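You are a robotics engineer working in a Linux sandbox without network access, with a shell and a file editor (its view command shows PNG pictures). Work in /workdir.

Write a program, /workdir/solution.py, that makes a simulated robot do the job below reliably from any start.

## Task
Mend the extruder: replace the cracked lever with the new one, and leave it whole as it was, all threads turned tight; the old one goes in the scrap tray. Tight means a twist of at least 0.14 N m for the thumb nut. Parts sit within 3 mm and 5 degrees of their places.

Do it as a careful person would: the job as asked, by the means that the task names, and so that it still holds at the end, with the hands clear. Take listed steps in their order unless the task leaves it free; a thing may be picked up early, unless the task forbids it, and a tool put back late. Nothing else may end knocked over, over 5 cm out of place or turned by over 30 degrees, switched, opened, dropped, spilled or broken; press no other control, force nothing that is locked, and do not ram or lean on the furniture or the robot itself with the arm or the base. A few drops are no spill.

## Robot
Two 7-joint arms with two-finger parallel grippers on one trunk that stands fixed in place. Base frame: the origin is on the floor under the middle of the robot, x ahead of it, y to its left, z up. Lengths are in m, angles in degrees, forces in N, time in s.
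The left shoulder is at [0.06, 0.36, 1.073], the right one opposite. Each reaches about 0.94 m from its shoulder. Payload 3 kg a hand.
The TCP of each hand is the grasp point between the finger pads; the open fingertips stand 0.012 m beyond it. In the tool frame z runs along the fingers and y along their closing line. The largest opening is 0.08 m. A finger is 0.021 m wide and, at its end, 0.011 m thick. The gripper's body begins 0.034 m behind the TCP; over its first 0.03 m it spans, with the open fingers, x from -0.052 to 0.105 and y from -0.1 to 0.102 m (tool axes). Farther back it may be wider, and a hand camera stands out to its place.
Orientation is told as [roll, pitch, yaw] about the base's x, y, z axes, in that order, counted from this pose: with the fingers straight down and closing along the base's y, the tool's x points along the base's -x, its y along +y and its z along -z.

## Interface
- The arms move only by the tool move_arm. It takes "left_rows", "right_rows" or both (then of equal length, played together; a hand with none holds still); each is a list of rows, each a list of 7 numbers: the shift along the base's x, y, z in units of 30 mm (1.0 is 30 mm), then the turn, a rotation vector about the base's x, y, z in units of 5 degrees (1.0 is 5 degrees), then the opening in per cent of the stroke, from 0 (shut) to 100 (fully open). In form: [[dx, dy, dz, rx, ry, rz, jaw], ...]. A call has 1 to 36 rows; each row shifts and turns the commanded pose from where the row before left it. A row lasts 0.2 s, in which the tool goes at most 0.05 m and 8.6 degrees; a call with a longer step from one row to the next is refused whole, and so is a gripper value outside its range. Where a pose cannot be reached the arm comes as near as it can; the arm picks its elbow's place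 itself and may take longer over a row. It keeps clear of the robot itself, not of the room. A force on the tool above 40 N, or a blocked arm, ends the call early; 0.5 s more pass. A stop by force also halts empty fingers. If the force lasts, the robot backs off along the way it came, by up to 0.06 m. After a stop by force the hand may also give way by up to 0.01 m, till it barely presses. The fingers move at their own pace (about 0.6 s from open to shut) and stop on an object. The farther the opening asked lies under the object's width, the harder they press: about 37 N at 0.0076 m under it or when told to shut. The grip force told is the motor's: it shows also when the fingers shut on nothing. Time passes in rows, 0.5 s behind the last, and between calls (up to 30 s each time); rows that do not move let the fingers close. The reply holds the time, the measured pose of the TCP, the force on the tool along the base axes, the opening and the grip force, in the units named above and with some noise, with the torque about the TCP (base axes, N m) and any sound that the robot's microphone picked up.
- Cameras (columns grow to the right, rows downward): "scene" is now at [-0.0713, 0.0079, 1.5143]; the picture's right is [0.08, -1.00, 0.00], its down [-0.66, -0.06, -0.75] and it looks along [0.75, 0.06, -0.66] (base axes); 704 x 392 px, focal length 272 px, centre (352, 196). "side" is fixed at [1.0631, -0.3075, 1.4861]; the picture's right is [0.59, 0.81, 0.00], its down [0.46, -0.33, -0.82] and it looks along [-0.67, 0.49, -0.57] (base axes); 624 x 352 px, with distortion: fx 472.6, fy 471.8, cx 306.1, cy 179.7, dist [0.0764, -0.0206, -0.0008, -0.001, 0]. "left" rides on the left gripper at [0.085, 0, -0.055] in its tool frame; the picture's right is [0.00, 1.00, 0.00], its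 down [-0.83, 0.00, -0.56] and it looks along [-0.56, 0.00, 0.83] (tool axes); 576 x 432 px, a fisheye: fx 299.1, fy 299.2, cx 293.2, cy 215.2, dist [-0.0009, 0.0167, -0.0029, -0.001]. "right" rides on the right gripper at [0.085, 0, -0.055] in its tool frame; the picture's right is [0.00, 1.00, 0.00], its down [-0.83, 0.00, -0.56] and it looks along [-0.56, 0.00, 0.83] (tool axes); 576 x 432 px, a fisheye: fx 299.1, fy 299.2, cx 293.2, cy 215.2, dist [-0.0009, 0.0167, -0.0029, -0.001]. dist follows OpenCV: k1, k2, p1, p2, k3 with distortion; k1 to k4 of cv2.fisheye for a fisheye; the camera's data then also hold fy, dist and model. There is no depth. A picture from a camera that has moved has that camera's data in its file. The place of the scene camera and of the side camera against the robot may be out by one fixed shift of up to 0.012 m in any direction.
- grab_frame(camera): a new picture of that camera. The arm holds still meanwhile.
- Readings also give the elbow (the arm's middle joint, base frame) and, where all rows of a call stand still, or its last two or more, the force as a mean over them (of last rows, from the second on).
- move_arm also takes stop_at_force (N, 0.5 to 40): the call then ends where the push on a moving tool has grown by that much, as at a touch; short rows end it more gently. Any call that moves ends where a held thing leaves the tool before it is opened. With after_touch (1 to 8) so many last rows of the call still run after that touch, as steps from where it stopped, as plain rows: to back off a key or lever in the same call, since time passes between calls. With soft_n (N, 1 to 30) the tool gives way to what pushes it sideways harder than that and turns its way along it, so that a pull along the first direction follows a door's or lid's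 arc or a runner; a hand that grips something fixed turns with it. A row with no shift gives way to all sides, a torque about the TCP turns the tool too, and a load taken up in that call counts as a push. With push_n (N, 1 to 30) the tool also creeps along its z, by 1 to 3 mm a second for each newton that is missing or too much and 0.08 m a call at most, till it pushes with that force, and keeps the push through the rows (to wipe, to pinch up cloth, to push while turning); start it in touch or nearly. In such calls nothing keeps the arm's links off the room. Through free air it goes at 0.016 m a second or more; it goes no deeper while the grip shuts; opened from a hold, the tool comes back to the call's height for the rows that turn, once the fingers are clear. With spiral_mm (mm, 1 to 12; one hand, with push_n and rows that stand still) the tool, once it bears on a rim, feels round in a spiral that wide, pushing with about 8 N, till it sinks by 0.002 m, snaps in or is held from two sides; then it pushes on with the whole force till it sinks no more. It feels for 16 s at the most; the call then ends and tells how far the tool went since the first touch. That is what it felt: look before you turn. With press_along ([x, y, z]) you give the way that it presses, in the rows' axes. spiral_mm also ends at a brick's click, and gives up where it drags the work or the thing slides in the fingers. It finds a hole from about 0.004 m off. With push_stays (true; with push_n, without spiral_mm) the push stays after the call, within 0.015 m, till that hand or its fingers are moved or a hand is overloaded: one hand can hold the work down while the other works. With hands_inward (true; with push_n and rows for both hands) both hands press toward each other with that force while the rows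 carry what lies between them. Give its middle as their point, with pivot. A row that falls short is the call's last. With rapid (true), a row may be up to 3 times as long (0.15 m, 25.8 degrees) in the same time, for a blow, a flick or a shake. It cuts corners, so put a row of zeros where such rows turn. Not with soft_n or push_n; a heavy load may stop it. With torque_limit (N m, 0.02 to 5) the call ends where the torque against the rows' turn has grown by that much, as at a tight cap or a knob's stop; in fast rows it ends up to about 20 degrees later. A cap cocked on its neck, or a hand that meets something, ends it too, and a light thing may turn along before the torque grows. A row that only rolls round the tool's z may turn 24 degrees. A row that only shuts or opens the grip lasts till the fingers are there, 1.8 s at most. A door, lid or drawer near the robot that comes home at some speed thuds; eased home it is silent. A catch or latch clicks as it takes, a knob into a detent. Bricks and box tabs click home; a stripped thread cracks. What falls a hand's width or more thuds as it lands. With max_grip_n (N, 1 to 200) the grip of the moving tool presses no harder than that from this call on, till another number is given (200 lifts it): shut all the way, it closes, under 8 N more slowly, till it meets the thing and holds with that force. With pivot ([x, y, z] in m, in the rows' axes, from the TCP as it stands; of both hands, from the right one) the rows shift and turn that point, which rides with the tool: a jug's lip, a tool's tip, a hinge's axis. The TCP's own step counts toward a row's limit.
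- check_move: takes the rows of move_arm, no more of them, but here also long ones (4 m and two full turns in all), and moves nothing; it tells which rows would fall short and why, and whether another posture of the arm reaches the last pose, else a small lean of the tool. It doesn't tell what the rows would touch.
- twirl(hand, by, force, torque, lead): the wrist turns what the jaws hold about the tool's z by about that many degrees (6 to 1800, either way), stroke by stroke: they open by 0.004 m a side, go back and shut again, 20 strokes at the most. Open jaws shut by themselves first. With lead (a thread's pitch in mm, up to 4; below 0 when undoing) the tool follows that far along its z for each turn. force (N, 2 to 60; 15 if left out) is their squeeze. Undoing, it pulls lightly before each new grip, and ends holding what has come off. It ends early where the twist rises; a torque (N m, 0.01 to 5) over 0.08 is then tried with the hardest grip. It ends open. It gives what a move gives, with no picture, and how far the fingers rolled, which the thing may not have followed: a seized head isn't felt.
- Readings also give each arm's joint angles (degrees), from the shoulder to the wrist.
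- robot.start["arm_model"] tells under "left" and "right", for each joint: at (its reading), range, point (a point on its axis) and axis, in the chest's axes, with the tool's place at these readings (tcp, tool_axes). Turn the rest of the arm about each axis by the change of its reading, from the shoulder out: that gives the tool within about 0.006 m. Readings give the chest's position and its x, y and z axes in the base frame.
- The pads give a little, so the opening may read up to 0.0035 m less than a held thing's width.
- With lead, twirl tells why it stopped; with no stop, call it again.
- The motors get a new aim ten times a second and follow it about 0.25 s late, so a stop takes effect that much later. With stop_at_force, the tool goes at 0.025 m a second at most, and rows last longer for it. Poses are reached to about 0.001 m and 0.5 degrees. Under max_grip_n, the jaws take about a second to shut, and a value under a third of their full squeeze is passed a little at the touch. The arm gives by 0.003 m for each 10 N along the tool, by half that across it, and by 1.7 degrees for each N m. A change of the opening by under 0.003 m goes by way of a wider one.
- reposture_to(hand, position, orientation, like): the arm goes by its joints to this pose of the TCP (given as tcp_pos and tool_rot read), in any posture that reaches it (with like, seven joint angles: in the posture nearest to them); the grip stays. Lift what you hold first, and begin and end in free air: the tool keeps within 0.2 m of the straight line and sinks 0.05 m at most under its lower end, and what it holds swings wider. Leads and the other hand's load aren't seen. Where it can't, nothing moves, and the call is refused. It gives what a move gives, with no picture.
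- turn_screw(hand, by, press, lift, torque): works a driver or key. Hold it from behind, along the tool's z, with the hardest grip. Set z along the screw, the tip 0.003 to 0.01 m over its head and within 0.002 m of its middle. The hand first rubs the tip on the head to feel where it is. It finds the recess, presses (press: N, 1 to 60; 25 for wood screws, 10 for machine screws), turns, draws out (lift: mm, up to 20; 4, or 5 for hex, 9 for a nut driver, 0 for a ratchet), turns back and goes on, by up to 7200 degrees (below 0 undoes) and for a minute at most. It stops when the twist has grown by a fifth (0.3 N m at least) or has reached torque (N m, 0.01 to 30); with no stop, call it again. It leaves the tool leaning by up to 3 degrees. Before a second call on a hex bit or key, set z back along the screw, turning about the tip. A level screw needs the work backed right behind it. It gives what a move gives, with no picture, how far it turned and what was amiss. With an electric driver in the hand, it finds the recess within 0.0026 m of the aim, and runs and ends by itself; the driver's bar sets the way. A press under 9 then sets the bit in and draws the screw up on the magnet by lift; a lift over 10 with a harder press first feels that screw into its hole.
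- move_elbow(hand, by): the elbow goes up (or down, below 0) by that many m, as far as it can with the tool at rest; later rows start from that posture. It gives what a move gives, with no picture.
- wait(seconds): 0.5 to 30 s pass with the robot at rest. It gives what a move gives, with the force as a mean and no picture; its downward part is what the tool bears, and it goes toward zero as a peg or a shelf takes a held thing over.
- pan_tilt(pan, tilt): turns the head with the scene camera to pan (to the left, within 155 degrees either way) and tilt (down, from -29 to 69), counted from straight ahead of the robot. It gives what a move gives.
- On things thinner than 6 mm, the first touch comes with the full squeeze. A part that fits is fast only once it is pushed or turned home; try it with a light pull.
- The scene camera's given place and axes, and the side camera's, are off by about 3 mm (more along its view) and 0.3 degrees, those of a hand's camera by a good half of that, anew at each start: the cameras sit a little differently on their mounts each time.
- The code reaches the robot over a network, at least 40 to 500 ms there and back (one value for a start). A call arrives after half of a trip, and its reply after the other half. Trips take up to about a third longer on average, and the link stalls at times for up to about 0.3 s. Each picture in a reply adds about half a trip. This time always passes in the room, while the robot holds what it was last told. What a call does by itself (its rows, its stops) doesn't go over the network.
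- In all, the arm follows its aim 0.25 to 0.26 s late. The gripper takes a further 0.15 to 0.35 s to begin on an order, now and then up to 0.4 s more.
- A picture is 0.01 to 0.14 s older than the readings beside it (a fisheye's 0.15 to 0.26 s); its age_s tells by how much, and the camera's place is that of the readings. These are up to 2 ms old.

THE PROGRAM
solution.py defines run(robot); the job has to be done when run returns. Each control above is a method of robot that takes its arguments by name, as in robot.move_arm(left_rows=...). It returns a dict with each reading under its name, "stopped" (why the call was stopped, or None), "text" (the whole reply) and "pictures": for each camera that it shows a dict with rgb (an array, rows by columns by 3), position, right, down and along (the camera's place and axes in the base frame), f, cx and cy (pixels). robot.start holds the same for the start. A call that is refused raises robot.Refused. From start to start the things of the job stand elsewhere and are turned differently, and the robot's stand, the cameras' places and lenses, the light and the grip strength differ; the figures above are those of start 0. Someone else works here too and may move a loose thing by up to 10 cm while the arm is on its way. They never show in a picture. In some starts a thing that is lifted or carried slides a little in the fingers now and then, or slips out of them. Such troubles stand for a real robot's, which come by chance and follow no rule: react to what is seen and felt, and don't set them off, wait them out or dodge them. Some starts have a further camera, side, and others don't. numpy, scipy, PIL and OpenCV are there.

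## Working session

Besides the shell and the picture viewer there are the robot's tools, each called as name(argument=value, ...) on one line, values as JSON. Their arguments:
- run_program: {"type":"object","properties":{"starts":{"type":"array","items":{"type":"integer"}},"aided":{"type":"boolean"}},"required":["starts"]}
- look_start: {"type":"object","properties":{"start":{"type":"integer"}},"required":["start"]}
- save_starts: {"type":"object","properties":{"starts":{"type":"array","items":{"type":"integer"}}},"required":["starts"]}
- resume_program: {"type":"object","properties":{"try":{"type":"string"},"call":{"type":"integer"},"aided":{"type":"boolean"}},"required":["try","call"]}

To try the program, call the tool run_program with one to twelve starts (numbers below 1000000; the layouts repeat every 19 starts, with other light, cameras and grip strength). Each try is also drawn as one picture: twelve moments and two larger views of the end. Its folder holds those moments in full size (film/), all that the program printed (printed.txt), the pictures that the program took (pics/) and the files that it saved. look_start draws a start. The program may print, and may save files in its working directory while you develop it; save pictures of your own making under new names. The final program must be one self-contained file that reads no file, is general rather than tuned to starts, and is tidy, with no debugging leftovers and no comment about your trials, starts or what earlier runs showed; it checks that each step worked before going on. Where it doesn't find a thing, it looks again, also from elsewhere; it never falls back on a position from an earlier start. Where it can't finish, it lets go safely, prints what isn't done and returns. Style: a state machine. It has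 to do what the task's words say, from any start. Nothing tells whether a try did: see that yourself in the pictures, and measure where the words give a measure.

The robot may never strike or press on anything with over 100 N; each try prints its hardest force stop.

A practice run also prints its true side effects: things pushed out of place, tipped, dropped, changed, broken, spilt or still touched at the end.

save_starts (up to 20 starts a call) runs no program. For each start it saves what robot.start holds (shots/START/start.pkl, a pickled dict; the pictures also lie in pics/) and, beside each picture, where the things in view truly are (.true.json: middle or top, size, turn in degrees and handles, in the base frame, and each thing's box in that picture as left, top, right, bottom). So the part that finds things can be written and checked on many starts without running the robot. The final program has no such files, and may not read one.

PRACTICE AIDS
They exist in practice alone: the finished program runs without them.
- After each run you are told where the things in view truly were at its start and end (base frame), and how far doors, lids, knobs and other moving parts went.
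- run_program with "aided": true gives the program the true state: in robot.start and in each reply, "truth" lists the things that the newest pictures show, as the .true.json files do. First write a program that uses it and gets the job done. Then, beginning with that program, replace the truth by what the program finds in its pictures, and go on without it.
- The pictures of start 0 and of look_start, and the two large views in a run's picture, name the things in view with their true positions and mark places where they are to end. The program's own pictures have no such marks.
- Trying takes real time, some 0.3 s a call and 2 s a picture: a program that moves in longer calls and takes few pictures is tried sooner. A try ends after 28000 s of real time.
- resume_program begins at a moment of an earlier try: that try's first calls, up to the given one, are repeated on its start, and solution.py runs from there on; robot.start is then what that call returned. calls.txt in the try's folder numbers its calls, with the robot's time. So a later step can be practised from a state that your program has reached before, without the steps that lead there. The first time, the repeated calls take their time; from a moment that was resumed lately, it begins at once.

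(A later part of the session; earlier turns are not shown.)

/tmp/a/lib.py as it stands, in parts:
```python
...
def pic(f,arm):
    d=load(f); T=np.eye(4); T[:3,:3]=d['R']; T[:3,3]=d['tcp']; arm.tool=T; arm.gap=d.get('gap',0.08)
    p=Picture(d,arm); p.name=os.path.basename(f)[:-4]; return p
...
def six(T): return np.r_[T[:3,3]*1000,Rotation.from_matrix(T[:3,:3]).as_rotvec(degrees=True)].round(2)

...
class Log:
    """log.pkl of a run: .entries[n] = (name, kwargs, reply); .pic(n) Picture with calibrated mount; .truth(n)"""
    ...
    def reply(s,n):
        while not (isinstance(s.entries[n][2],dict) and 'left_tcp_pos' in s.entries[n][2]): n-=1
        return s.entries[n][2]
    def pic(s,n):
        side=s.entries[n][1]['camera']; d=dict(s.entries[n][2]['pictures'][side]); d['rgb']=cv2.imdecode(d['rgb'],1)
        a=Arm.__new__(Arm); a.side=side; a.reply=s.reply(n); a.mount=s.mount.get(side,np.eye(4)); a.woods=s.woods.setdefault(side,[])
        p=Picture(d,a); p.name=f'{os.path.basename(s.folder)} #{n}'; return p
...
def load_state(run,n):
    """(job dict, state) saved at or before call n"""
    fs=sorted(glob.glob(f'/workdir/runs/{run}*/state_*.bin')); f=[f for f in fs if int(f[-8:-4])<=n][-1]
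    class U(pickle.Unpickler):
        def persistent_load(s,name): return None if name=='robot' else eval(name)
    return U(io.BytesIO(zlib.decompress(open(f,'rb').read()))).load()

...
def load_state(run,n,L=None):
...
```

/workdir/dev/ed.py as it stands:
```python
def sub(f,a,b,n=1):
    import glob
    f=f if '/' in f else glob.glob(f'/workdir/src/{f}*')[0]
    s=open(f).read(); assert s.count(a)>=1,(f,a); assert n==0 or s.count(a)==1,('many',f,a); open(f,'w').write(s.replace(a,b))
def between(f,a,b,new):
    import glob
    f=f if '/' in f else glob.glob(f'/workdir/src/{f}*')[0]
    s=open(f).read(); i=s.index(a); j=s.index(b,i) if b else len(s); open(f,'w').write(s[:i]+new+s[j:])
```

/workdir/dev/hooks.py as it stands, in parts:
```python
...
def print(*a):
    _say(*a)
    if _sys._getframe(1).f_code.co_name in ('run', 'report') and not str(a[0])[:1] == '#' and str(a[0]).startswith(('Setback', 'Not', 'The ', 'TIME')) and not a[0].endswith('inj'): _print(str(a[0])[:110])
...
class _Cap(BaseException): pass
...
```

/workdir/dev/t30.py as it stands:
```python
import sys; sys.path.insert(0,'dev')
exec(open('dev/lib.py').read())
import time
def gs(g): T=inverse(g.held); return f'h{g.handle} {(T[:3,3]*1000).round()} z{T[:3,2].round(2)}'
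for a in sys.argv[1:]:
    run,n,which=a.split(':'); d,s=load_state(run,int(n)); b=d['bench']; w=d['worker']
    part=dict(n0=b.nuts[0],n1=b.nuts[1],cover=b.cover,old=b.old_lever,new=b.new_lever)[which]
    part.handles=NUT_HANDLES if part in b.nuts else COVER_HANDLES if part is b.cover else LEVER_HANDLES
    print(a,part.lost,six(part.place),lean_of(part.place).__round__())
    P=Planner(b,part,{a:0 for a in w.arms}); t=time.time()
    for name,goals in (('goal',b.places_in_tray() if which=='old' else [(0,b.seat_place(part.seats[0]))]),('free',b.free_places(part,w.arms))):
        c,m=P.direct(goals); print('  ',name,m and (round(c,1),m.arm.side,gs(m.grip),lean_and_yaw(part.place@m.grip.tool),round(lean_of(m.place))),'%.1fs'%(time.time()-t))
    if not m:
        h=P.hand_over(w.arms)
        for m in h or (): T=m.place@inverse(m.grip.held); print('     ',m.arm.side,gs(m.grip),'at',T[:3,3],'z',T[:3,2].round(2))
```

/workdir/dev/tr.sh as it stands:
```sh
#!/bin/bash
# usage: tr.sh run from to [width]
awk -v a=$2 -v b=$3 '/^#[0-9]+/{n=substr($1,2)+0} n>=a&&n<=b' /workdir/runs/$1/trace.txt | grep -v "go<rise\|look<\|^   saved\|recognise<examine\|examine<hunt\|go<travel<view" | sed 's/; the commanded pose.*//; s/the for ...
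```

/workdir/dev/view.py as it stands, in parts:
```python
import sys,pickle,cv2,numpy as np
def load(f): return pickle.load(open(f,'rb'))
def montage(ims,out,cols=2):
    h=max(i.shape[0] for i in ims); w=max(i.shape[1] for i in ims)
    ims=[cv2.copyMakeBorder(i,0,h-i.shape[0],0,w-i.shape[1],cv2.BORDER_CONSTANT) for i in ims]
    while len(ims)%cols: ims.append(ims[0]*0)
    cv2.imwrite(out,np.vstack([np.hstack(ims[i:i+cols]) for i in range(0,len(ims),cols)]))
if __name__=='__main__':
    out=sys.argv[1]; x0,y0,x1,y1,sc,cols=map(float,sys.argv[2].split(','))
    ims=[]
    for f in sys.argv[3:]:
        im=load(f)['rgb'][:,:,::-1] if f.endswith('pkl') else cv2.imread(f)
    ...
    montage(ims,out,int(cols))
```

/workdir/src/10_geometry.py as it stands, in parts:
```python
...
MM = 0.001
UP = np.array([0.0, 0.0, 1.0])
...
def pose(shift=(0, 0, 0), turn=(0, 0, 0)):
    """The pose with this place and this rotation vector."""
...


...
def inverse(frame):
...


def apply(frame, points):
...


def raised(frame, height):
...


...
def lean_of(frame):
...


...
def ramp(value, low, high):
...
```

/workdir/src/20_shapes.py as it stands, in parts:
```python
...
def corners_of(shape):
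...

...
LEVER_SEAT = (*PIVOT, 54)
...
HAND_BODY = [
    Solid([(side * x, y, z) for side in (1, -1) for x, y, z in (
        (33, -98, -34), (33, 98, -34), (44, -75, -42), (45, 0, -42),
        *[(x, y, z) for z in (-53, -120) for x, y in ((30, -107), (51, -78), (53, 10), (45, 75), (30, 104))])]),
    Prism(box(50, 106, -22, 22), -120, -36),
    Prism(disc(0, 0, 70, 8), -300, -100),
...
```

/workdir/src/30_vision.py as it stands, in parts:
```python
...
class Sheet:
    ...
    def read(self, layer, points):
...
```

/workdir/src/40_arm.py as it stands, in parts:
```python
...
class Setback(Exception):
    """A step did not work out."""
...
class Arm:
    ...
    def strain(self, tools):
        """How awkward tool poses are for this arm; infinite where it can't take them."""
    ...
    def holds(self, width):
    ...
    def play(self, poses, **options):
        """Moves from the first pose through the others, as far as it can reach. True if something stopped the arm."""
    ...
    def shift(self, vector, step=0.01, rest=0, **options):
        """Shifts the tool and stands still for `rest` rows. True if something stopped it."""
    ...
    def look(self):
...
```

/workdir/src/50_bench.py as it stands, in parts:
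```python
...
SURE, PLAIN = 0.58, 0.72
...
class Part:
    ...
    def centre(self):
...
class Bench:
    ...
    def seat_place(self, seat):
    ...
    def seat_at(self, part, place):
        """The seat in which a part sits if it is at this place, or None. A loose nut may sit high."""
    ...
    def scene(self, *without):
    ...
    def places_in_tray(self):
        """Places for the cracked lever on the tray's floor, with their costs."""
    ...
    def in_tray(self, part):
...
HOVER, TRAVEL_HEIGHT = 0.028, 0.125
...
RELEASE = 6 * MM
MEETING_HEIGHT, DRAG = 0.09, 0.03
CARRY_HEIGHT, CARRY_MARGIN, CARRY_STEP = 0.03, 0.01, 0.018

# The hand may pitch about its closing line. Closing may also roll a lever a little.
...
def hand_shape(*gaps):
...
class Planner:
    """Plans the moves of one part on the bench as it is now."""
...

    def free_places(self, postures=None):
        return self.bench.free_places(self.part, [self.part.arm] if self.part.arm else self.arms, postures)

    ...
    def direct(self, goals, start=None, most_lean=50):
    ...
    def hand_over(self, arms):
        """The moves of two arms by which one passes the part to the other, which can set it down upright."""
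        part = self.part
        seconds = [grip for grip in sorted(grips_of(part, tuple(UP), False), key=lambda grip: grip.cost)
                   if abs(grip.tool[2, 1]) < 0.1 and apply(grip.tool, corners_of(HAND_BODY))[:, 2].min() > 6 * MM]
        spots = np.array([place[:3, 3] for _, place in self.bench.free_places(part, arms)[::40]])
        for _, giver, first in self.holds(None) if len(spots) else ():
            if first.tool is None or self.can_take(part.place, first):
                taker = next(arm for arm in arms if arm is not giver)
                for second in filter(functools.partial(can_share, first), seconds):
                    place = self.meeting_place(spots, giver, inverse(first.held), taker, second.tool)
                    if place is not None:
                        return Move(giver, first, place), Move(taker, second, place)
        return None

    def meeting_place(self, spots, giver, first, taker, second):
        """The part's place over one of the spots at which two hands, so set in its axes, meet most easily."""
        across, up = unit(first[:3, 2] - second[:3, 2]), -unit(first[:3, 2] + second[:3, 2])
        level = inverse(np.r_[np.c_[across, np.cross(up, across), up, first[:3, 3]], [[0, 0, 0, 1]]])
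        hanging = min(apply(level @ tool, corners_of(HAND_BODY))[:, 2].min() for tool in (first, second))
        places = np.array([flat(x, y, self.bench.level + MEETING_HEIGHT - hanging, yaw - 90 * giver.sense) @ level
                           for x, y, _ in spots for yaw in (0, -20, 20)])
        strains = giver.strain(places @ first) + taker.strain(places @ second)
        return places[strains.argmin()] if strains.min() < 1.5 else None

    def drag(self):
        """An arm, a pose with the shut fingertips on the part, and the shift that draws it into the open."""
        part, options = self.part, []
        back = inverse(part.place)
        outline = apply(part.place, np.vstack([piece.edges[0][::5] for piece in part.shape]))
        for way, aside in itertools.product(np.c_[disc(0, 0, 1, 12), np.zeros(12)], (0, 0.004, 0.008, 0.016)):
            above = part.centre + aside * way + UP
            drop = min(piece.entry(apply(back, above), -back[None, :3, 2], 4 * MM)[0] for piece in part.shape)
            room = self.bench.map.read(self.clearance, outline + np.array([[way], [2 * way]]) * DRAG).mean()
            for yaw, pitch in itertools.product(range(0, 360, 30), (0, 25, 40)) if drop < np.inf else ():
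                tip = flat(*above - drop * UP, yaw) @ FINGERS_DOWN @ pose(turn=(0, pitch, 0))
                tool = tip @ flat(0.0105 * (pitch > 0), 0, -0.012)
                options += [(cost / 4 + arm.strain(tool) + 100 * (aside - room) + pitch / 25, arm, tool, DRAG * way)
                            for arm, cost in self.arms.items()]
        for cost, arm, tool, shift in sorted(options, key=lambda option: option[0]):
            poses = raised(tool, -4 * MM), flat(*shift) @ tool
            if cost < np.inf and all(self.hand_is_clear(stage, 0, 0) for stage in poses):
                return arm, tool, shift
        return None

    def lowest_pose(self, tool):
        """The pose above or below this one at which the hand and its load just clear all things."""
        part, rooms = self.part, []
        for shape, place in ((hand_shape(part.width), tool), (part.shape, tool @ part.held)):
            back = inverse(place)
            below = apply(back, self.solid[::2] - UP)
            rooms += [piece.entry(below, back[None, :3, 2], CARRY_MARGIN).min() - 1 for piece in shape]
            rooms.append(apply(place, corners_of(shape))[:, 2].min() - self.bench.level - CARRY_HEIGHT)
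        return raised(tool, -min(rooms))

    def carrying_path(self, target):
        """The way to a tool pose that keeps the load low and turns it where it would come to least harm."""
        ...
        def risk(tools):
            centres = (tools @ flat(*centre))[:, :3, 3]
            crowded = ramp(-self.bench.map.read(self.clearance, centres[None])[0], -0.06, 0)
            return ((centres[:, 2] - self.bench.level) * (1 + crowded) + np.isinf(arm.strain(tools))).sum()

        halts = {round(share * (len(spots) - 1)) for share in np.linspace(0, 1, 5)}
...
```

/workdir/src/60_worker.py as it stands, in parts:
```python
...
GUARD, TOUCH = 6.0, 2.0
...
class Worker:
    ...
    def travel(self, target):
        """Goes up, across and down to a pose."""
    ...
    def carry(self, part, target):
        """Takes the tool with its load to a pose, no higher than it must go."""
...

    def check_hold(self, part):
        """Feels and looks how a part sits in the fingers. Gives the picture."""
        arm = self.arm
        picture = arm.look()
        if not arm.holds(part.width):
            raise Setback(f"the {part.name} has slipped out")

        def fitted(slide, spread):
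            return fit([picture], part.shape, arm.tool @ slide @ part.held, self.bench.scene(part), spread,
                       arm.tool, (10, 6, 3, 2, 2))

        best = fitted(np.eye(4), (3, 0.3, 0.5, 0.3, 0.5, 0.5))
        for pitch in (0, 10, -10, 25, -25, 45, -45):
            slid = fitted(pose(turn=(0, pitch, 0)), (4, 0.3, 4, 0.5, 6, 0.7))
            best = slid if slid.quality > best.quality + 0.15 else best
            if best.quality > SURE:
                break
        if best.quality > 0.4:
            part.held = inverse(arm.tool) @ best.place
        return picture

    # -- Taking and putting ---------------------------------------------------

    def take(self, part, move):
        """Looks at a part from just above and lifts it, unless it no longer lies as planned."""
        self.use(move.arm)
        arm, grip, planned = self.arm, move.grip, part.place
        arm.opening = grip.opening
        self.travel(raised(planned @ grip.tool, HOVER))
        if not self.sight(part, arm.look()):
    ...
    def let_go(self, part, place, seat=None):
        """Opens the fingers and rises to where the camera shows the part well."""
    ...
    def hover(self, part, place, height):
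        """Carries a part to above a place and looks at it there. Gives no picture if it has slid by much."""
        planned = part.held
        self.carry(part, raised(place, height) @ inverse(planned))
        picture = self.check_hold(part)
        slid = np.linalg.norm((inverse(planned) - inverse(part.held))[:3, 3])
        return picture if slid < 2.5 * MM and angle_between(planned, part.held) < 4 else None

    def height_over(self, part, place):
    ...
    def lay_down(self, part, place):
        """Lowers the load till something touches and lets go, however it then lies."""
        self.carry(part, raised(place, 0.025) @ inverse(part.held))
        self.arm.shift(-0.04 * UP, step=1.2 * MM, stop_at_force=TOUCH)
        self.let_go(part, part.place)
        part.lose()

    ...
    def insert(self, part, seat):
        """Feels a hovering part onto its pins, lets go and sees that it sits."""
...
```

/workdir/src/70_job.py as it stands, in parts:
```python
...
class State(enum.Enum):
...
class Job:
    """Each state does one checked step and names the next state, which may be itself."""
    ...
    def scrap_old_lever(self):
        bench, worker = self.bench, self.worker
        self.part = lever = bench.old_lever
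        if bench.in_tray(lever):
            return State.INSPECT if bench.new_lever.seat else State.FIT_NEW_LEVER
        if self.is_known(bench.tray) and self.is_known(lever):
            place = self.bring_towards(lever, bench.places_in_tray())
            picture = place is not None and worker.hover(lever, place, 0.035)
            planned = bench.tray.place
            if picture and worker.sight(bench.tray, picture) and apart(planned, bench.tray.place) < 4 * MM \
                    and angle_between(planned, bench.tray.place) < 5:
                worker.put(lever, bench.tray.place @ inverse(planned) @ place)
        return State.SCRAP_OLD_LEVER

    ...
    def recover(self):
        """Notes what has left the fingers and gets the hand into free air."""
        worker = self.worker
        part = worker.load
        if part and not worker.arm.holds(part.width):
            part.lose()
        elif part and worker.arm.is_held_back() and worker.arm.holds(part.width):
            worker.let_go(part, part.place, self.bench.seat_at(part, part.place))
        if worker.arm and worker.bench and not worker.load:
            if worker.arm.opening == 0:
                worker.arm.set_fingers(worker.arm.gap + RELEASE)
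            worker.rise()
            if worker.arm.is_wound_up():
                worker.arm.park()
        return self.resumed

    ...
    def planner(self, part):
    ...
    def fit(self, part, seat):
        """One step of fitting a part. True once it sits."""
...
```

```bash
cd /workdir; cp -r src src_bak_ctx8a; python3 - <<'E'
exec(open('dev/ed.py').read())
# meeting places
sub('50','MEETING_HEIGHT, DRAG = 0.09, 0.03\nCARRY_HEIGHT, CARRY_MARGIN, CARRY_STEP = 0.03, 0.01, 0.018\n',
'''MEETING_HEIGHT, DRAG = 0.1, 0.03
CARRY_HEIGHT, CARRY_MARGIN, CARRY_STEP = 0.03, 0.01, 0.018

# A load may tilt in the fingers. Its far end is carried higher by this share of its distance from them.
SAG = 0.28
''')
sub('50','''        spots = np.array([place[:3, 3] for _, place in self.bench.free_places(part, arms)[::40]])
        for _, giver, first in self.holds(None) if len(spots) else ():
''','''        spots = [place[:2, 3] for _, place in [*self.bench.free_places(part, arms)[::40], (0, self.bench.extruder)]]
        for _, giver, first in self.holds(None):
''')
sub('50','''        hanging = min(apply(level @ tool, corners_of(HAND_BODY))[:, 2].min() for tool in (first, second))
''','''        hanging = min(apply(level @ frame, corners_of(shape))[:, 2].min()
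                      for frame, shape in ((first, HAND_BODY), (second, HAND_BODY), (np.eye(4), self.part.shape)))
''')
sub('50','''for x, y, _ in spots for yaw in (0, -20, 20)])''','''for x, y in spots for yaw in (0, -20, 20)])''')
sub('50','''        return places[strains.argmin()] if strains.min() < 1.5 else None
''','''        return places[np.argmin(strains + self.crowding(places[:, :3, 3]))] if strains.min() < 1.5 else None
''')
sub('50','''    def free_places(self, postures=None):
        return self.bench.free''','''    def crowding(self, points):
        """0 over open wood, up to 1 over other things or beside the bench."""
        return ramp(-self.bench.map.read(self.clearance, points[None])[0], -0.06, 0)

    def free_places(self, postures=None):
        return self.bench.free''')
sub('50','''            crowded = ramp(-self.bench.map.read(self.clearance, centres[None])[0], -0.06, 0)
            return ((centres[:, 2] - self.bench.level) * (1 + crowded) + np.isinf(arm.strain(tools))).sum()
''','''            falls = (centres[:, 2] - self.bench.level) * (1 + self.crowding(centres))
            return (falls + np.isinf(arm.strain(tools))).sum()
''')
# drags
sub('50','''            room = self.bench.map.read(self.clearance, outline + np.array([[way], [2 * way]]) * DRAG).mean()
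''','''            badness = 100 * aside + 6 * self.crowding(np.vstack([outline + way * DRAG, outline + 2 * way * DRAG])).mean()
''')
sub('50','''                options += [(cost / 4 + arm.strain(tool) + 100 * (aside - room) + pitch / 25, arm, tool, DRAG * way)
                            for arm, cost in self.arms.items()]
''','''                options += [(badness + cost / 4 + arm.strain(tool) + pitch / 25 + way[0] / 2, arm, tool, DRAG * way)
                            for arm, cost in self.arms.items()]
''')
sub('50','''the shift that draws it into the open."""''','''the shift that draws it nearer and into the open."""''')
# sag
sub('50','''        for shape, place in ((hand_shape(part.width), tool), (part.shape, tool @ part.held)):
''','''        sag = SAG * np.abs(apply(part.held, corners_of(part.shape))[:, 0]).max()
        for shape, place, spare in ((hand_shape(part.width), tool, 0), (part.shape, tool @ part.held, sag)):
''')
sub('50','CARRY_MARGIN).min() - 1 for piece in shape]','CARRY_MARGIN).min() - 1 - spare for piece in shape]')
# hold
between('60','    def check_hold','    # -- Taking','''    def check_hold(self, part):
        """Feels and looks how a part sits in the fingers. Gives the picture, unless it doesn't show that."""
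        arm = self.arm
        picture = arm.look()
        if not arm.holds(part.width):
            raise Setback(f"the {part.name} has slipped out")

        def fitted(slide, spread):
            return fit([picture], part.shape, arm.tool @ slide @ part.held, self.bench.scene(part), spread,
                       arm.tool, (10, 6, 3, 2, 2))

        best = fitted(np.eye(4), (3, 0.3, 0.5, 0.3, 0.5, 0.5))
        for sunk, pitch in itertools.product((0, 8 * MM), (0, 10, -10, 25, -25, 45, -45)):
            slid = fitted(pose((0, 0, sunk), (0, pitch, 0)), (4, 0.3, 4, 0.5, 6, 0.7))
            best = slid if slid.quality > best.quality + 0.15 else best
            if best.quality > SURE:
                break
        if best.quality > 0.4:
            part.held = inverse(arm.tool) @ best.place
        return picture if best.quality > 0.3 else None

''')
sub('60','''        picture = self.check_hold(part)
        slid =''','''        picture = self.check_hold(part)
        if not picture:
            raise Setback(f"the {part.name} is not seen in the fingers")
        slid =''')
sub('60','''        self.carry(part, raised(place, 0.025) @ inverse(part.held))
        self.arm.shift(-0.04 * UP, step=1.2 * MM, stop_at_force=TOUCH)
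''','''        self.travel(raised(place, TRAVEL_HEIGHT) @ inverse(part.held))
        self.arm.shift(-(TRAVEL_HEIGHT + 0.015) * UP, step=2 * MM, stop_at_force=TOUCH)
''')
sub('70','''            worker.let_go(part, part.place, self.bench.seat_at(part, part.place))
''','''            worker.let_go(part, part.place, self.bench.seat_at(part, part.place))
        elif part and not worker.check_hold(part):
            self.lay_down(part)
''')
sub('70','''"""Notes what has left the fingers and gets''','''"""Notes what has slid in the fingers or left them, and gets''')
sub('70','''        if bench.in_tray(lever):
            return State.INSPECT''','''        leans_on_rim = lever.centre[2] > bench.level + 0.014
        if bench.in_tray(lever) and not (leans_on_rim and self.planner(lever).direct(bench.places_in_tray())[1]):
            return State.INSPECT''')
E
python3 dev/t30.py 028_start46:345:cover 028_start46:400:cover 028_start46:600:cover
cat > dev/t32.py <<'E'
# replays check_hold on a logged picture:  run:call:part
import sys; sys.path.insert(0,'dev')
exec(open('dev/lib.py').read())
for a in sys.argv[1:]:
    run,n,which=a.split(':'); n=int(n); d,s=load_state(run,n); b=d['bench']; w=d['worker']; L=Log(run)
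    part=dict(n0=b.nuts[0],n1=b.nuts[1],cover=b.cover,old=b.old_lever,new=b.new_lever)[which]
    w.arm.reply=L.reply(n); w.arm.look=lambda: L.pic(n); before=part.held
    print(a,bool(w.check_hold(part)),six(part.held@inverse(before)),part.centre,lean_of(part.place))
E
python3 dev/t32.py 028_start68:212:old 028_start68:216:old
```

```text
028_start46:345:cover False [800.95 131.4  913.98 157.97 -43.45  -6.37] 163
   goal None 0.7s
   free None 1.1s
      left h7 [22.  1. -2.] z[ 0.37 -0.26  0.89] at [0.666 0.084 1.074] z [ 0.   -0.86 -0.52]
      right h4 [-22.   0.  16.] z[ 0.62  0.   -0.79] at [0.658 0.059 1.115] z [ 0.    0.86 -0.52]
028_start46:400:cover True [835.66 186.11 914.01 157.86 -43.73  -6.47] 163
   goal None 0.7s
   free None 1.1s
      left h7 [22.  1. -2.] z[ 0.37 -0.26  0.89] at [0.666 0.084 1.034] z [ 0.   -0.86 -0.52]
      right h4 [-22.   0.  16.] z[ 0.62  0.   -0.79] at [0.658 0.059 1.074] z [ 0.    0.86 -0.52]
028_start46:600:cover False [854.09 207.43 914.04 157.47 -45.46  -6.77] 163
   goal None 0.5s
   free None 0.7s
      left h7 [22.  1. -2.] z[ 0.37 -0.26  0.89] at [0.666 0.084 1.034] z [ 0.   -0.86 -0.52]
      right h4 [-22.   0.  16.] z[ 0.62  0.   -0.79] at [0.658 0.059 1.074] z [ 0.    0.86 -0.52]
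028_start68:212:old False [0. 0. 0. 0. 0. 0.] [ 0.517 -0.082  0.945] 0.14142132033249608
028_start68:216:old False [0. 0. 0. 0. 0. 0.] [ 0.517 -0.082  0.919] 0.14142132033507324
```

```bash
cd /workdir; cat dev/resume.sh; python3 dev/t26.py 2>&1 | cut -c1-170; awk 'length>120 {print FILENAME": "FNR": "length}' src/*.py
```

```text
#!/bin/bash
# usage: resume.sh FOLDER CALL [extra hook]
cd /workdir; f=$(ls runs/$1*/state_$(printf %04d $2).bin)
{ cat src/*.py dev/hooks.py; [ -n "$3" ] && cat $3; echo "_CALL=$2"; echo "_SAVED='$(base64 -w0 $f)'"; cat dev/states.py; } > solution.py
python3 -c "import ast;ast.parse(open('solution.py').read())" && wc -lc solution.py
3 cover 163.4
  direct None 1.4s
  hand over 0.8s
      left [22.  1. -2.] z[ 0.37 -0.26  0.89] x[-0.9 -0.1  0.4] at [0.679 0.129 1.034] z [ 0.   -0.86 -0.52] [63.18  0.54]
      right [-22.   0.  16.] z[ 0.62  0.   -0.79] x[0.8 0.  0.6] at [0.671 0.105 1.074] z [ 0.    0.86 -0.52] [-109.86    0.61]
6 cover 170
  direct None 1.1s
  hand over 0.7s
      right [ 0.  0. -8.] z[0.37 0.   0.93] x[ 0.9  0.  -0.4] at [0.679 0.074 1.099] z [ 0.    0.87 -0.5 ] [-94.29   0.61]
      left [22.  0. 16.] z[ 0.62  0.   -0.79] x[0.8 0.  0.6] at [0.679 0.095 1.074] z [-0.   -0.87 -0.5 ] [-100.95    0.55]
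10 cover 212
  direct None 0.5s
  hand over 0.6s
  drag 1.7s ('right', array([ 0.725, -0.02 ,  0.946]), (array([0., 0., 0.]), 90.0), array([-0.03,  0.  ,  0.  ]))
9 cover 163.4
  direct None 0.7s
  hand over 0.7s
      right [-22.   1.  -2.] z[-0.37 -0.26  0.89] x[ 0.9 -0.1  0.4] at [0.631 0.048 1.034] z [-0.29  0.81 -0.52] [61.24  0.6 ]
      left [22.  0. 16.] z[-0.62  0.   -0.79] x[-0.8  0.   0.6] at [0.615 0.068 1.074] z [ 0.29 -0.81 -0.52] [-105.2     0.45]
8 nut 90
  direct None 1.5s
  hand over 2.6s
  drag 1.5s ('left', array([0.524, 0.015, 0.935]), (array([0., 0., 0.]), -120.00000000000004), array([0.015, 0.026, 0.   ]))
7 old -90
  direct None 15.6s
  hand over 15.6s
  drag 0.9s ('left', array([0.586, 0.063, 0.935]), (array([-0., 25.,  0.]), -120.00000000000004), array([-0.026,  0.015,  0.   ]))
9 new -90
  direct None 8.4s
  hand over 3.9s
      left [ 73. -13.   6.] z[-0.37  0.93  0.  ] x[-0.9 -0.4  0. ] at [0.512 0.036 1.067] z [ 0.25 -0.68 -0.69] [-166.99    0.39]
      right [ 0.  0. 14.] z[ 0.14  0.   -0.99] x[-1.   0.  -0.1] at [0.583 0.019 1.051] z [-0.25  0.68 -0.69] [-168.81    0.55]
9 new 180
  direct None 9.7s
  hand over 0.6s
      left [73.  0. -4.] z[-0.37  0.    0.93] x[0.9 0.  0.4] at [0.698 0.166 1.11 ] z [-0.3  -0.81 -0.5 ] [66.51  0.64]
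      right [39.  0. 17.] z[-0.62  0.   -0.79] x[-0.8  0.   0.6] at [0.692 0.151 1.074] z [ 0.3   0.81 -0.5 ] [-78.48   0.61]
8 nut 180
  direct None 2.5s
  hand over 3.4s
  drag 1.4s ('left', array([0.524, 0.015, 0.928]), (array([0., 0., 0.]), -120.00000000000004), array([0.015, 0.026, 0.   ]))
9 nut 180
  direct None 1.6s
  hand over 1.1s
  drag 0.6s ('left', array([0.681, 0.182, 0.928]), (array([0., 0., 0.]), -90.00000000000001), array([ 0.026, -0.015,  0.   ]))
9 nut -90
  direct None 0.5s
  hand over 0.8s
  drag 1.0s ('left', array([0.681, 0.182, 0.936]), (array([0., 0., 0.]), -59.99999999999999), array([ 0.026, -0.015,  0.   ]))
6 nut 180
  direct None 2.0s
  hand over 2.0s
  drag 1.5s ('left', array([0.656, 0.064, 0.928]), (array([0., 0., 0.]), -90.00000000000001), array([ 0.026, -0.015,  0.   ]))
src/40_arm.py: 116: 121
src/50_bench.py: 193: 122
src/50_bench.py: 220: 128
src/50_bench.py: 427: 121
src/50_bench.py: 480: 124
src/60_worker.py: 176: 121
src/70_job.py: 114: 126
```

```bash
cd /workdir; dev/resume.sh 028_start63 436
```

```text
  2166 144916 solution.py
```

resume_program(try="028_start63", call=436, aided=true)

```text
start 63: the program ran to its end; ended at 1819 s after 324 calls; force stops 0; side effects: none; picture: runs/029_start63/film.png
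truly, at the start (base frame, m): new lever middle [0.467, -0.15, 0.906], turned -44.0 degrees; extruder cover middle [0.595, -0.058, 0.975], turned -135.0 degrees; drive gear middle [0.593, -0.055, 0.96], turned -135.0 degrees; thumb nut middle [0.605, -0.025, 0.979], turned -135.0 degrees; thumb nut middle [0.563, -0.068, 0.979], turned -135.0 degrees; cracked lever middle [0.592, -0.08, 0.96], turned -135.0 degrees; scrap tray top [0.602, -0.165, 0.904], turned -138.0 degrees; glass cleaner bottle trigger middle [0.807, -0.523, 1.08], turned to -0.0 degrees (shut 0.0, open 20.0); scrap tray middle [0.602, -0.165, 0.911], turned -138.0 degrees; cleaning cloth middle [0.725, -0.332, 0.901]; printed cube middle [0.76, -0.173, 0.91], turned 13.0 degrees; glass cleaner bottle middle [0.82, -0.495, 1.012], turned 65.0 degrees; printed cube middle [0.803, -0.216, 0.91], turned 50.0 degrees; printed knob middle [0.866, -0.265, 0.913], turned 87.0 degrees; sanding block middle [0.827, -0.148, 0.915], turned -55.0 degrees; printed bracket middle [0.866, -0.081, 0.92], turned -61.0 degrees
truly, at the end (base frame, m): new lever middle [0.592, -0.08, 0.96], turned -135.0 degrees; extruder cover middle [0.595, -0.057, 0.975], turned -135.0 degrees; drive gear middle [0.593, -0.055, 0.96], turned -135.0 degrees; thumb nut middle [0.605, -0.025, 0.979], turned 108.0 degrees; thumb nut middle [0.563, -0.068, 0.979], turned -118.0 degrees; cracked lever middle [0.6, -0.161, 0.91], turned -138.0 degrees; scrap tray top [0.599, -0.164, 0.904], turned -138.0 degrees
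truly, parts that move: glass cleaner bottle trigger turns from 0 (shut) to 20 (open) degrees: -0 at the start, -0 to -0 on the way, -0 at the end
Setback (fit the new lever): the new lever has slipped out
Setback (fit the new lever): the new lever does not come to rest there
Setback (tighten the thumb nuts): the thumb nut is not where it was
The extruder is mended.
```

```bash
cd /workdir; dev/tr.sh 029_start63 436 560 200 | grep -v "fit fitted\|fit recog\|TRUE [^n]" | awk '!/fit check_hold/ || !s[$0]++' | head -120 | cut -c1-180
```

```text
#437 1102.0 R carry<hover<fit n13 d[78.72 58.34 60.5 ] r3 | [ 568.9 -102.6 992.7] [0.1, 0.0, 44.9] F[-0.1, -0.2, 0.0] T-0.01 g0.2/28 j7 -19
 TRUE new lever ((0.561, -0.112, 0.919), 171.0, 160)
Setback (fit the new lever): the new lever has slipped out
Recover
#440 1104.9 R shift<set_fingers<recover n1 d[0. 0. 0.] r0 | [ 568.9 -103. 993.1] [0.1, 0.0, 44.9] F[0.09, 0.03, -0.23] T-0.01 g6.1/0 j7 -19
Fit the new lever
 plan direct new lever 29.2s cost inf None
 plan stopover new lever 27.3s cost inf None
 plan direct new lever 26.3s cost inf None
#457 1195.1 R go<travel<drag n27 d[-40.04 -0.79 -1.94] r180 | [ 561.9 -112. 1024.3] [-0.3, 40.0, 179.9] F[-0.4, 0.2, 1.1] T0.01 g0.0/28 j7 -97
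#458 1198.7 R go<travel<drag n5 d[ -0.04 -0.59 -71.18] r-0 | [ 561.1 -112.6 954. ] [0.2, 39.9, -179.9] F[-0.1, 0.5, 0.4] T-0.01 g0.0/28 j7 -75
#459 1201.4 R shift<drag<right n14 d[ 0. 0. -20.] r0 | [ 561.5 -112.1 941.6] [0.2, 39.8, -179.9] F[-0.8, 0.0, 0.2] T0.01 g0.0/28 j7 -71 STOP stopped in row 10 (right hand): FORCE
#460 1204.1 R shift<drag<right n10 d[-30. 0. 0.] r0 | [ 538.3 -112. 934.6] [0.2, 39.9, -179.9] F[0.8, -1.4, 3.7] T0.0 g0.0/28 j7 -66
#461 1205.4 R shift<drag<right n3 d[ 0. 0. 28.] r0 | [ 537.7 -112.8 960.8] [0.2, 39.8, -179.9] F[0.6, 0.4, -0.2] T-0.02 g0.0/27 j7 -75
#463 1207.5 R raise_elbow<travel<view | [ 536.8 -112.4 1023.6] [0.3, 39.7, -179.8] F[-0.5, -0.3, 0.2] T0.04 g80.0/0 j7 -95 !right hand out of reach, approached as far as the arm ca
 TRUE new lever ((0.551, -0.113, 0.912), 176.0, 169)
 plan direct new lever 16.3s cost inf None
 plan stopover new lever 15.6s cost inf None
 plan direct new lever 21.3s cost inf None
#483 1298.4 R go<park<use n21 d[-122.1 -293.1 227.8] r-170 | [ 388.7 -401.6 1252.4] [0.0, -0.1, -0.4] F[0.0, 0.3, 0.2] T0.01 g80.0/0 j7 -9
 calibrated left q 0.84 mount [-1.09 0.91 2.08 -0.07 -0.02 0.01] extruder [ 595.41 -57.85 900.26 -0. -0. -135.01] from [ 595.3 -58.54 900.16 -0. -0. -135.05]
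#501 1328.1 L go<park<use n25 d[-185. 450.7 224.9] r200 | [ 388.2 398.2 1253.8] [-0.2, -0.3, 0.3] F[-0.3, -1.1, -0.3] T-0.01 g79.9/0 j7 -29
#502 1334.0 R go<travel<take n26 d[ 127.59 291.37 -227.14] r175 | [ 516.5 -110. 1025.4] [-7.4, 29.9, 173.5] F[-0.4, -0.7, -0.6] T0.0 g22.1/0 j7 -118
#503 1337.7 R go<travel<take n6 d[ -0.21 -0.23 -78.53] r-0 | [ 517.8 -111.6 946.9] [-7.2, 30.0, 173.0] F[0.6, -0.3, -1.0] T0.0 g22.1/0 j7 -91
#506 1340.2 R go<take<right n1 d[-1.48 1.3 -0.12] r0 | [ 515.4 -109.4 946.9] [-7.2, 30.0, 173.1] F[0.0, -0.6, 0.7] T-0.01 g22.1/0 j7 -91
#507 1342.1 R go<take<right n6 d[ 0.82 -0.8 -27.92] r0 | [ 516.1 -109.7 918.9] [-6.7, 30.0, 173.9] F[0.2, 0.1, -0.3] T0.02 g22.1/0 j7 -80
#508 1343.3 R shift<set_fingers<take n1 d[0. 0. 0.] r0 | [ 516.1 -109.7 918.9] [-6.7, 30.0, 173.8] F[0.15, -0.16, 0.12] T0.0 g10.1/36 j7 -80
#509 1344.8 R shift<take<right n4 d[ 0. 0. 20.] r0 | [ 516.2 -109.8 938.3] [-6.7, 30.0, 173.8] F[-0.3, 0.7, -0.4] T0.0 g10.1/36 j7 -89
 plan direct new lever 0.0s cost inf None
 plan stopover new lever 0.4s cost inf None
 plan direct new lever 0.0s cost inf None
#510 1347.1 R raise_elbow<carry<hover | [ 516.2 -109.6 938.2] [-6.7, 30.0, 173.8] F[-0.8, -0.1, 0.3] T0.02 g10.1/36 j7 -88 !right hand out of reach, approached as far as the arm ca
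#511 1356.3 R carry<hover<right n36 d[-31.42 44.42 154.17] r-98 | [ 485.2 -66.3 1092.3] [-0.3, -55.5, 74.6] F[0.2, 0.5, -0.7] T-0.03 g10.1/36 j7 -108
#512 1357.3 R carry<hover<right n2 d[-1.01 -2.2 15.77] r-4 | [ 483.3 -67.5 1108.1] [0.6, -59.3, 69.3] F[-1.0, 0.4, -0.2] T0.0 g10.1/36 j7 -110
 TRUE new lever ((0.484, -0.06, 1.071), 68.0, 97)
 fit check_hold<hover<right orange q 0.76 e 1.2 at [ 483.37 -61.71 1071.45] yaw 67.8 lean 97.6 moved [ 2.21 -0.16 0.1 0.01 0.02 -0.01]
 fit check_hold<hover<right orange q 0.76 e 1.3 at [ 483.85 -60.52 1071.06] yaw 68.1 lean 99.4 moved [ 1.18 -0.19 2.23 0.09 1.81 0.03]
#515 1364.2 L go<hand_over<right n21 d[ 109.31 -427.7 -168.74] r-110 | [ 499.3 -30.7 1085.6] [0.2, -59.5, -110.5] F[0.2, -0.2, 0.7] T0.04 g22.4/0 j7 -118
 fit hand_over<right orange q 0.71 e 2.1 at [ 483.78 -60.64 1071.26] yaw 68.1 lean 100.4 moved [ 0.41 0.97 -0.2 -2.57 1.02 0.23]
#520 1368.2 L go<hand_over<right n1 d[-1.98 2.5 -1.85] r0 | [ 498.6 -27.4 1084. ] [-0.7, -62.4, -108.9] F[0.4, 0.0, -0.8] T0.03 g22.4/0 j7 -120
#521 1370.1 L go<hand_over<right n6 d[ -9.1 -23.7 -13.82] r-0 | [ 489.1 -51.2 1069.7] [-0.8, -62.3, -109.4] F[0.2, -0.2, 0.5] T-0.05 g22.4/0 j7 -120
#522 1371.3 L shift<set_fingers<hand_over n1 d[0. 0. 0.] r0 | [ 489.1 -51.4 1069.7] [-0.8, -62.3, -109.3] F[0.09, -0.1, 0.01] T0.01 g10.0/36 j7 -120
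#523 1372.6 R shift<set_fingers<hand_over n1 d[0. 0. 0.] r0 | [ 483.4 -67.6 1107.9] [0.6, -59.3, 69.4] F[-0.25, 0.25, -0.04] T0.0 g21.9/0 j7 -110
#524 1374.4 R shift<hand_over<right n6 d[-16.39 -45.28 28.59] r0 | [ 467.6 -112.4 1138.2] [0.6, -59.3, 69.4] F[0.4, -0.3, -0.1] T0.01 g21.9/0 j7 -103
#525 1378.3 R go<park<hand_over n16 d[ -77.5 -287.5 114.9] r-70 | [ 390. -401.5 1252.8] [0.0, 0.0, 0.3] F[0.4, -0.4, -0.6] T-0.03 g21.9/0 j7 -18
 plan direct new lever 0.0s cost inf None
 plan stopover new lever 0.6s cost 2.9 left grip [39. 0. 16.92] lean [ 0. 38. 0.] yaw 0 -> uv [-207.85 -47.34 6. ] -15
#526 1379.9 L raise_elbow<carry<hover | [ 489. -51.3 1069.7] [-0.8, -62.3, -109.4] F[-0.3, 0.4, -0.2] T0.0 g10.0/36 j7 -120 !left hand out of reach, approached as far as the arm ca
#527 1389.4 L carry<hover n36 d[ 180.39 139.18 -114.62] r-40 | [669.6 87. 955. ] [-0.2, 38.2, -150.0] F[-1.4, -0.2, 0.0] T-0.01 g10.0/36 j7 -77
#528 1390.8 L carry<hover n4 d[ 39.83 32.36 -12.9 ] r0 | [709.8 120.6 941.6] [-0.3, 38.3, -150.1] F[1.0, 0.0, 0.5] T0.01 g10.0/36 j7 -80
 TRUE new lever ((0.709, 0.122, 0.932), -150.0, 3)
 fit check_hold<hover orange q 0.80 e 1.3 at [708.74 122.24 930.44] yaw -149.9 lean 0.3 moved [-1. 0.03 -0.08 0. 0.07 -0.06]
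 fit check_hold<hover orange q 0.86 e 1.5 at [708.87 122.27 931.25] yaw -149.9 lean 4.0 moved [-1.01 0.06 -1.02 -0.03 3.84 -0.01]
#531 1394.3 L put<bring_towards n5 d[ 0.23 0.39 -19.16] r-0 | [709.5 120.6 930.2] [0.3, 37.9, -150.2] F[-0.6, 0.1, 0.1] T0.0 g10.0/36 j7 -79 STOP stopped in row 5 (left hand): FORC
 TRUE new lever ((0.709, 0.122, 0.92), -150.0, 3)
#532 1395.5 L shift<sink<put n13 d[ 0. 0. -14.44] r0 | [709.3 120.5 930. ] [0.2, 37.9, -150.2] F[0.3, 0.6, 0.8] T0.01 g10.0/37 j7 -79 STOP stopped in row 3 (left hand): FORCE
 fit check_hold<put orange q 0.81 e 1.3 at [708.53 122.42 918.74] yaw -150.3 lean 0.2 moved [ 0.16 -0.01 -0.03 -0.01 0.06 0.02]
 fit check_hold<put orange q 0.83 e 1.4 at [708.6 122.43 918.78] yaw -150.3 lean 2.3 moved [-0.13 0. -0.29 -0.03 2.29 0.02]
#535 1398.4 L shift<sink<put n13 d[ 0. 0. -14.5] r0 | [709.4 120.6 930.1] [0.2, 37.9, -150.2] F[-0.5, 0.6, 0.6] T-0.01 g10.0/36 j7 -79 STOP stopped in row 2 (left hand): FORCE
Setback (fit the new lever): the new lever does not come to rest there
Recover
#536 1400.2 L shift<is_held_back<recover n6 d[0. 0. 8.] r0 | [709.5 121. 936.8] [0.2, 37.9, -150.2] F[0.2, -0.7, 0.0] T-0.02 g10.0/35 j7 -80
 TRUE new lever ((0.709, 0.123, 0.926), -150.0, 3)
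 fit check_hold<recover<g orange q 0.83 e 1.4 at [708.48 122.74 925.33] yaw -150.4 lean 0.2 moved [-0.25 0.07 -0.06 -0.03 0.07 0.04]
 fit check_hold<recover<g orange q 0.87 e 1.5 at [708.57 122.77 925.72] yaw -150.4 lean 3.1 moved [-0.43 0.09 -0.65 -0.06 3.04 0.04]
Fit the new lever
 plan direct new lever 0.0s cost inf None
 plan stopover new lever 0.4s cost 4.5 left grip [38.03 -0.09 17.46] lean [-0.03 37.81 0. ] yaw 0 -> uv [ 75. -81.22 6. ] 15
#539 1403.3 L raise_elbow<carry<hover | [709.5 121. 936.8] [0.2, 37.9, -150.2] F[0.5, -0.2, 0.5] T-0.01 g10.0/36 j7 -80 !left hand out of reach, approached as far as the arm can: r
#540 1409.0 L carry<hover n22 d[-222.75 -175.42 5.92] r30 | [485.7 -53.6 942.9] [0.1, 37.6, -120.0] F[0.7, 0.4, -0.2] T0.0 g10.0/36 j7 -44
 TRUE new lever ((0.485, -0.053, 0.933), -120.0, 3)
 fit check_hold<hover orange q 0.79 e 1.3 at [484.58 -52.71 931.85] yaw -120.1 lean 0.2 moved [ 0.22 0.43 0.02 -0.05 0.06 -0.06]
 fit check_hold<hover orange q 0.83 e 1.4 at [484.66 -52.67 932.28] yaw -120.1 lean 3.6 moved [-0.06 0.47 -0.72 -0.15 3.79 -0.07]
#543 1412.8 L put<bring_towards n6 d[ 0.38 -0.77 -20.59] r0 | [486.6 -55. 923.2] [-0.1, 38.0, -119.6] F[-0.2, -0.1, 0.2] T-0.02 g10.0/36 j7 -42
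#544 1414.5 L shift<sink<put n7 d[ 0. 0. -7.76] r0 | [487.4 -54.4 918.8] [-0.1, 38.0, -119.7] F[-0.5, -0.3, 0.2] T0.02 g10.0/36 j7 -42 STOP stopped in row 5 (left hand): FORCE
 TRUE new lever ((0.486, -0.053, 0.908), -120.0, 3)
#545 1415.7 L shift<sink<put n3 d[ 0. 0. -3.36] r0 | [487.3 -54.5 918.8] [-0.1, 38.0, -119.7] F[-0.5, -1.1, 0.9] T-0.01 g10.0/36 j7 -42 STOP stopped in row 3 (left hand): FORCE
 TRUE new lever ((0.486, -0.054, 0.908), -120.0, 3)
#546 1417.2 L shift<set_fingers<let_go n1 d[0. 0. 0.] r0 | [486.8 -54.7 918.9] [-0.7, 37.8, -120.0] F[-0.11, 0.01, 0.16] T-0.02 g17.0/0 j7 -43
#547 1418.7 L shift<let_go<put n4 d[ 0. 0. 28.] r0 | [487. -54.8 947.5] [-0.7, 37.8, -120.1] F[-0.3, -0.3, 0.2] T0.01 g17.0/0 j7 -45
 TRUE new lever ((0.485, -0.053, 0.906), -120.0, 0)
 plan direct new lever 1.0s cost 0.8 left grip [72.5 0. 13. ] lean [0. 0. 0.] yaw 0 -> uv [18.08 12.85 60. ] 0
#551 1424.7 L go<travel<take n5 d[-20.44 -28.91 -0.64] r0 | [ 467.6 -83.9 1024.7] [0.1, 0.4, -119.7] F[0.1, 0.2, -0.1] T-0.05 g22.1/0 j7 -68
#552 1428.7 L go<travel<take n6 d[ 1.26 -0.11 -83.43] r-0 | [466.8 -83.9 942.5] [-0.3, -0.3, -119.7] F[-0.3, 0.1, -0.2] T-0.01 g22.1/0 j7 -66
#555 1431.2 L go<take n1 d[ 2.33 -0.43 -1.23] r-0 | [469.6 -84.4 940.4] [0.2, -0.2, -119.7] F[-0.3, 0.2, 0.6] T0.03 g22.1/0 j7 -66
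#556 1433.1 L go<take n6 d[ -0.47 0.17 -27.03] r-0 | [469.3 -83.9 912.5] [0.0, 0.2, -120.1] F[0.3, 0.2, -0.2] T-0.01 g22.1/0 j7 -65
#557 1434.3 L shift<set_fingers<take n1 d[0. 0. 0.] r0 | [469.2 -84. 912.5] [0.0, 0.2, -120.1] F[-0.26, -0.02, -0.09] T0.02 g9.9/36 j7 -65
#558 1435.8 L shift<take n4 d[ 0. 0. 20.] r0 | [470.6 -84.5 932.7] [0.1, 0.2, -120.1] F[-0.4, 0.0, -0.2] T0.0 g9.9/36 j7 -66
 plan direct new lever 0.0s cost 0.2 left grip [72.13 0. 12.13] lean [0. 0. 0.] yaw 0 -> uv [18.08 12.85 60. ] 0
#559 1439.8 L carry<hover<fit n15 d[ 98.54 -20.82 58.69] r-15 | [ 566.7 -106.1 991.8] [-0.2, 0.0, -134.8] F[0.0, 0.2, 1.3] T0.0 g9.9/36 j7 -85
```

```bash
cd /workdir; cat > /tmp/diag.py <<'E'
def _diag(self):
    w=self.worker; part=w.load; arm=w.arm
    place=self.bench.seat_place(LEVER_SEAT)
    path=Planner(self.bench,part,{}).carrying_path(raised(place, part.entry+0.012)@inverse(part.held))
    for T in path: print('   path',T[:3,3]*1000)
    arm.look()
    for k in range(0,len(path)-1,2):
        arm.play(path[k:k+3]); arm.look()
    raise _Cap()
Job.fit_new_lever=_diag
E
dev/resume.sh 028_start63 436 /tmp/diag.py; python3 dev/crop.py 029_start63:94:709,122,910:70 2>&1 | tail -3; ls runs/029_start63/pics | head -5; grep -n "^#5[23][0-9]  " runs/029_start63/trace.txt; cat dev/crop.py
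```

```text
  2176 145306 solution.py
493_right.json
493_right.png
498_right.json
498_right.png
501_right.json
214:#530  L look<check_hold<hover
222:#534  L look<check_hold<put
230:#538  L look<check_hold<recover
# usage: crop.py run:frame:x,y,z[:half] ...
import sys; sys.path.insert(0,'dev')
exec(open('dev/lib.py').read())
logs={}; ims=[]
for a in sys.argv[1:]:
    r,n,at,*h=a.split(':'); L=logs.setdefault(r,None) or Log(r); logs[r]=L; n=int(n); n=min(k for k in L.frames if k>=n); p=L.pic(n)
    c=p.pixels(apply(inverse(p.camera),np.array(at.split(','),float)*MM)); h=int(h[0]) if h else 45
    im=cv2.getRectSubPix(p.rgb[:,:,::-1].astype(np.uint8),(2*h,2*h),tuple(map(float,c))); im=cv2.resize(im,(400,400),interpolation=cv2.INTER_CUBIC)
    cv2.putText(im,f'{r[-7:]} {n}',(5,18),0,0.6,(255,0,255),2); ims.append(im)
montage(ims,'v/a.png',min(4,len(ims)))
```

resume_program(try="028_start63", call=436, aided=true)

```text
start 63: the program ran to its end; ended at 1118 s after 23 calls; force stops 0; side effects: none; picture: runs/030_start63/film.png
truly, at the start (base frame, m): new lever middle [0.467, -0.15, 0.906], turned -44.0 degrees; extruder cover middle [0.595, -0.058, 0.975], turned -135.0 degrees; drive gear middle [0.593, -0.055, 0.96], turned -135.0 degrees; thumb nut middle [0.605, -0.025, 0.979], turned -135.0 degrees; thumb nut middle [0.563, -0.068, 0.979], turned -135.0 degrees; cracked lever middle [0.592, -0.08, 0.96], turned -135.0 degrees; scrap tray top [0.602, -0.165, 0.904], turned -138.0 degrees; glass cleaner bottle trigger middle [0.807, -0.523, 1.08], turned to -0.0 degrees (shut 0.0, open 20.0); scrap tray middle [0.602, -0.165, 0.911], turned -138.0 degrees; cleaning cloth middle [0.725, -0.332, 0.901]; printed cube middle [0.76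, -0.173, 0.91], turned 13.0 degrees; glass cleaner bottle middle [0.82, -0.495, 1.012], turned 65.0 degrees; printed cube middle [0.803, -0.216, 0.91], turned 50.0 degrees; printed knob middle [0.866, -0.265, 0.913], turned 87.0 degrees; sanding block middle [0.827, -0.148, 0.915], turned -55.0 degrees; printed bracket middle [0.866, -0.081, 0.92], turned -61.0 degrees
truly, at the end (base frame, m): new lever middle [0.561, -0.112, 0.919], turned 171.0 degrees; extruder cover middle [0.724, 0.026, 0.908], turned 180.0 degrees; drive gear middle [0.593, -0.055, 0.96], turned -135.0 degrees; thumb nut middle [0.709, -0.1, 0.906], turned 109.0 degrees; thumb nut middle [0.726, 0.113, 0.91], turned 43.0 degrees; cracked lever middle [0.6, -0.161, 0.91], turned -138.0 degrees; scrap tray top [0.599, -0.164, 0.904], turned -138.0 degrees; scrap tray middle [0.599, -0.164, 0.911], turned -138.0 degrees; printed cube middle [0.76, -0.173, 0.91], turned 13.0 degrees; printed cube middle [0.803, -0.216, 0.91], turned 50.0 degrees; sanding block middle [0.827, -0.148, 0.915], turned -55.0 degrees; cleaning cloth middle [0.725, -0.332, 0.901]; printed bracket middle [0.866, -0.081, 0.92], turned -61.0 degrees; printed knob middle [0.866, -0.265, 0.913], turned 87.0 degrees; printed bracket middle [0.926, -0.17, 0.92], turned -24.0 degrees; printed gear middle [0.916, -0.032, 0.904], turned -135.0 degrees
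truly, parts that move: glass cleaner bottle trigger turns from 0 (shut) to 20 (open) degrees: -0 at the start, -0 to -0 on the way, -0 at the end
TIME CAP
```

```bash
cd /workdir; grep -v "TRUE [^n]" runs/030_start63/trace.txt | cut -c1-170; python3 dev/crop.py 030_start63:1:540,-130,960:200 030_start63:5:540,-130,960:200 030_start63:8:540,-130,960:200 030_start63:11:540,-130,960:200
```

```text
Fit the new lever
   saved at call 436 before FIT_NEW_LEVER
   path [ 490.2 -164.4  932.5]
   path [ 490.2  -164.4   944.18]
   path [ 491.64 -165.78  946.27]
   path [ 491.64 -165.78  959.77]
   path [ 491.64 -165.78  973.27]
   path [ 491.64 -165.78  986.77]
   path [ 504.52 -155.82 1000.27]
   path [ 517.4  -145.87 1012.27]
   path [ 530.28 -135.92 1012.27]
   path [ 543.16 -125.96 1012.27]
   path [ 556.04 -116.01 1012.27]
   path [ 568.92 -106.06 1012.27]
   path [ 568.92 -106.06 1002.63]
   path [ 568.92 -106.06  993.  ]
#438  R look<_diag<g
      TRUE new lever ((0.561, -0.112, 0.919), 171.0, 160)
#439 1101.2 R _diag<g<run n2 d[ 1.44 -1.38 13.77] r3 | [ 491.9 -163.2  946.1] [0.0, 0.0, 45.1] F[-0.2, 0.2, -0.7] T0.02 g0.2/28 j3 -6 j7 -20
#441  R look<_diag<g
#442 1103.7 R _diag<g<run n2 d[ 0.  0. 27.] r0 | [ 491.7 -162.8  973.2] [0.0, 0.0, 44.9] F[0.3, 0.2, 0.5] T-0.03 g0.2/28 j3 -6 j7 -20
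#444  R look<_diag<g
#445 1106.4 R _diag<g<run n2 d[12.88  9.95 27.  ] r0 | [ 503.6 -153.3 1000.7] [0.0, 0.1, 45.0] F[0.2, -0.7, -0.2] T-0.03 g0.2/28 j3 -6 j7 -20
#447  R look<_diag<g
#448 1109.0 R _diag<g<run n2 d[25.76 19.91 12.  ] r0 | [ 530.3 -134.  1012.8] [0.0, 0.1, 45.0] F[0.1, 1.1, -0.2] T0.02 g0.2/28 j3 -5 j7 -19
#450  R look<_diag<g
#451 1111.5 R _diag<g<run n2 d[25.76 19.91  0.  ] r0 | [ 556.7 -113.1 1013.1] [0.0, 0.1, 45.0] F[0.6, -0.6, -0.3] T-0.02 g0.2/28 j3 -5 j7 -19
#453  R look<_diag<g
#454 1114.0 R _diag<g<run n2 d[12.88  9.95 -9.64] r0 | [ 569.2 -102.1 1003. ] [0.0, 0.1, 45.0] F[0.7, 0.3, -1.0] T-0.02 g0.2/28 j3 -5 j7 -19
#456  R look<_diag<g
#457 1116.4 R _diag<g<run n1 d[ 0.    0.   -9.64] r0 | [ 568.9 -103.6  993.9] [0.0, 0.0, 45.0] F[-0.8, 0.1, -0.3] T0.01 g0.2/28 j3 -5 j7 -19
#459  R look<_diag<g
TIME CAP
.
```

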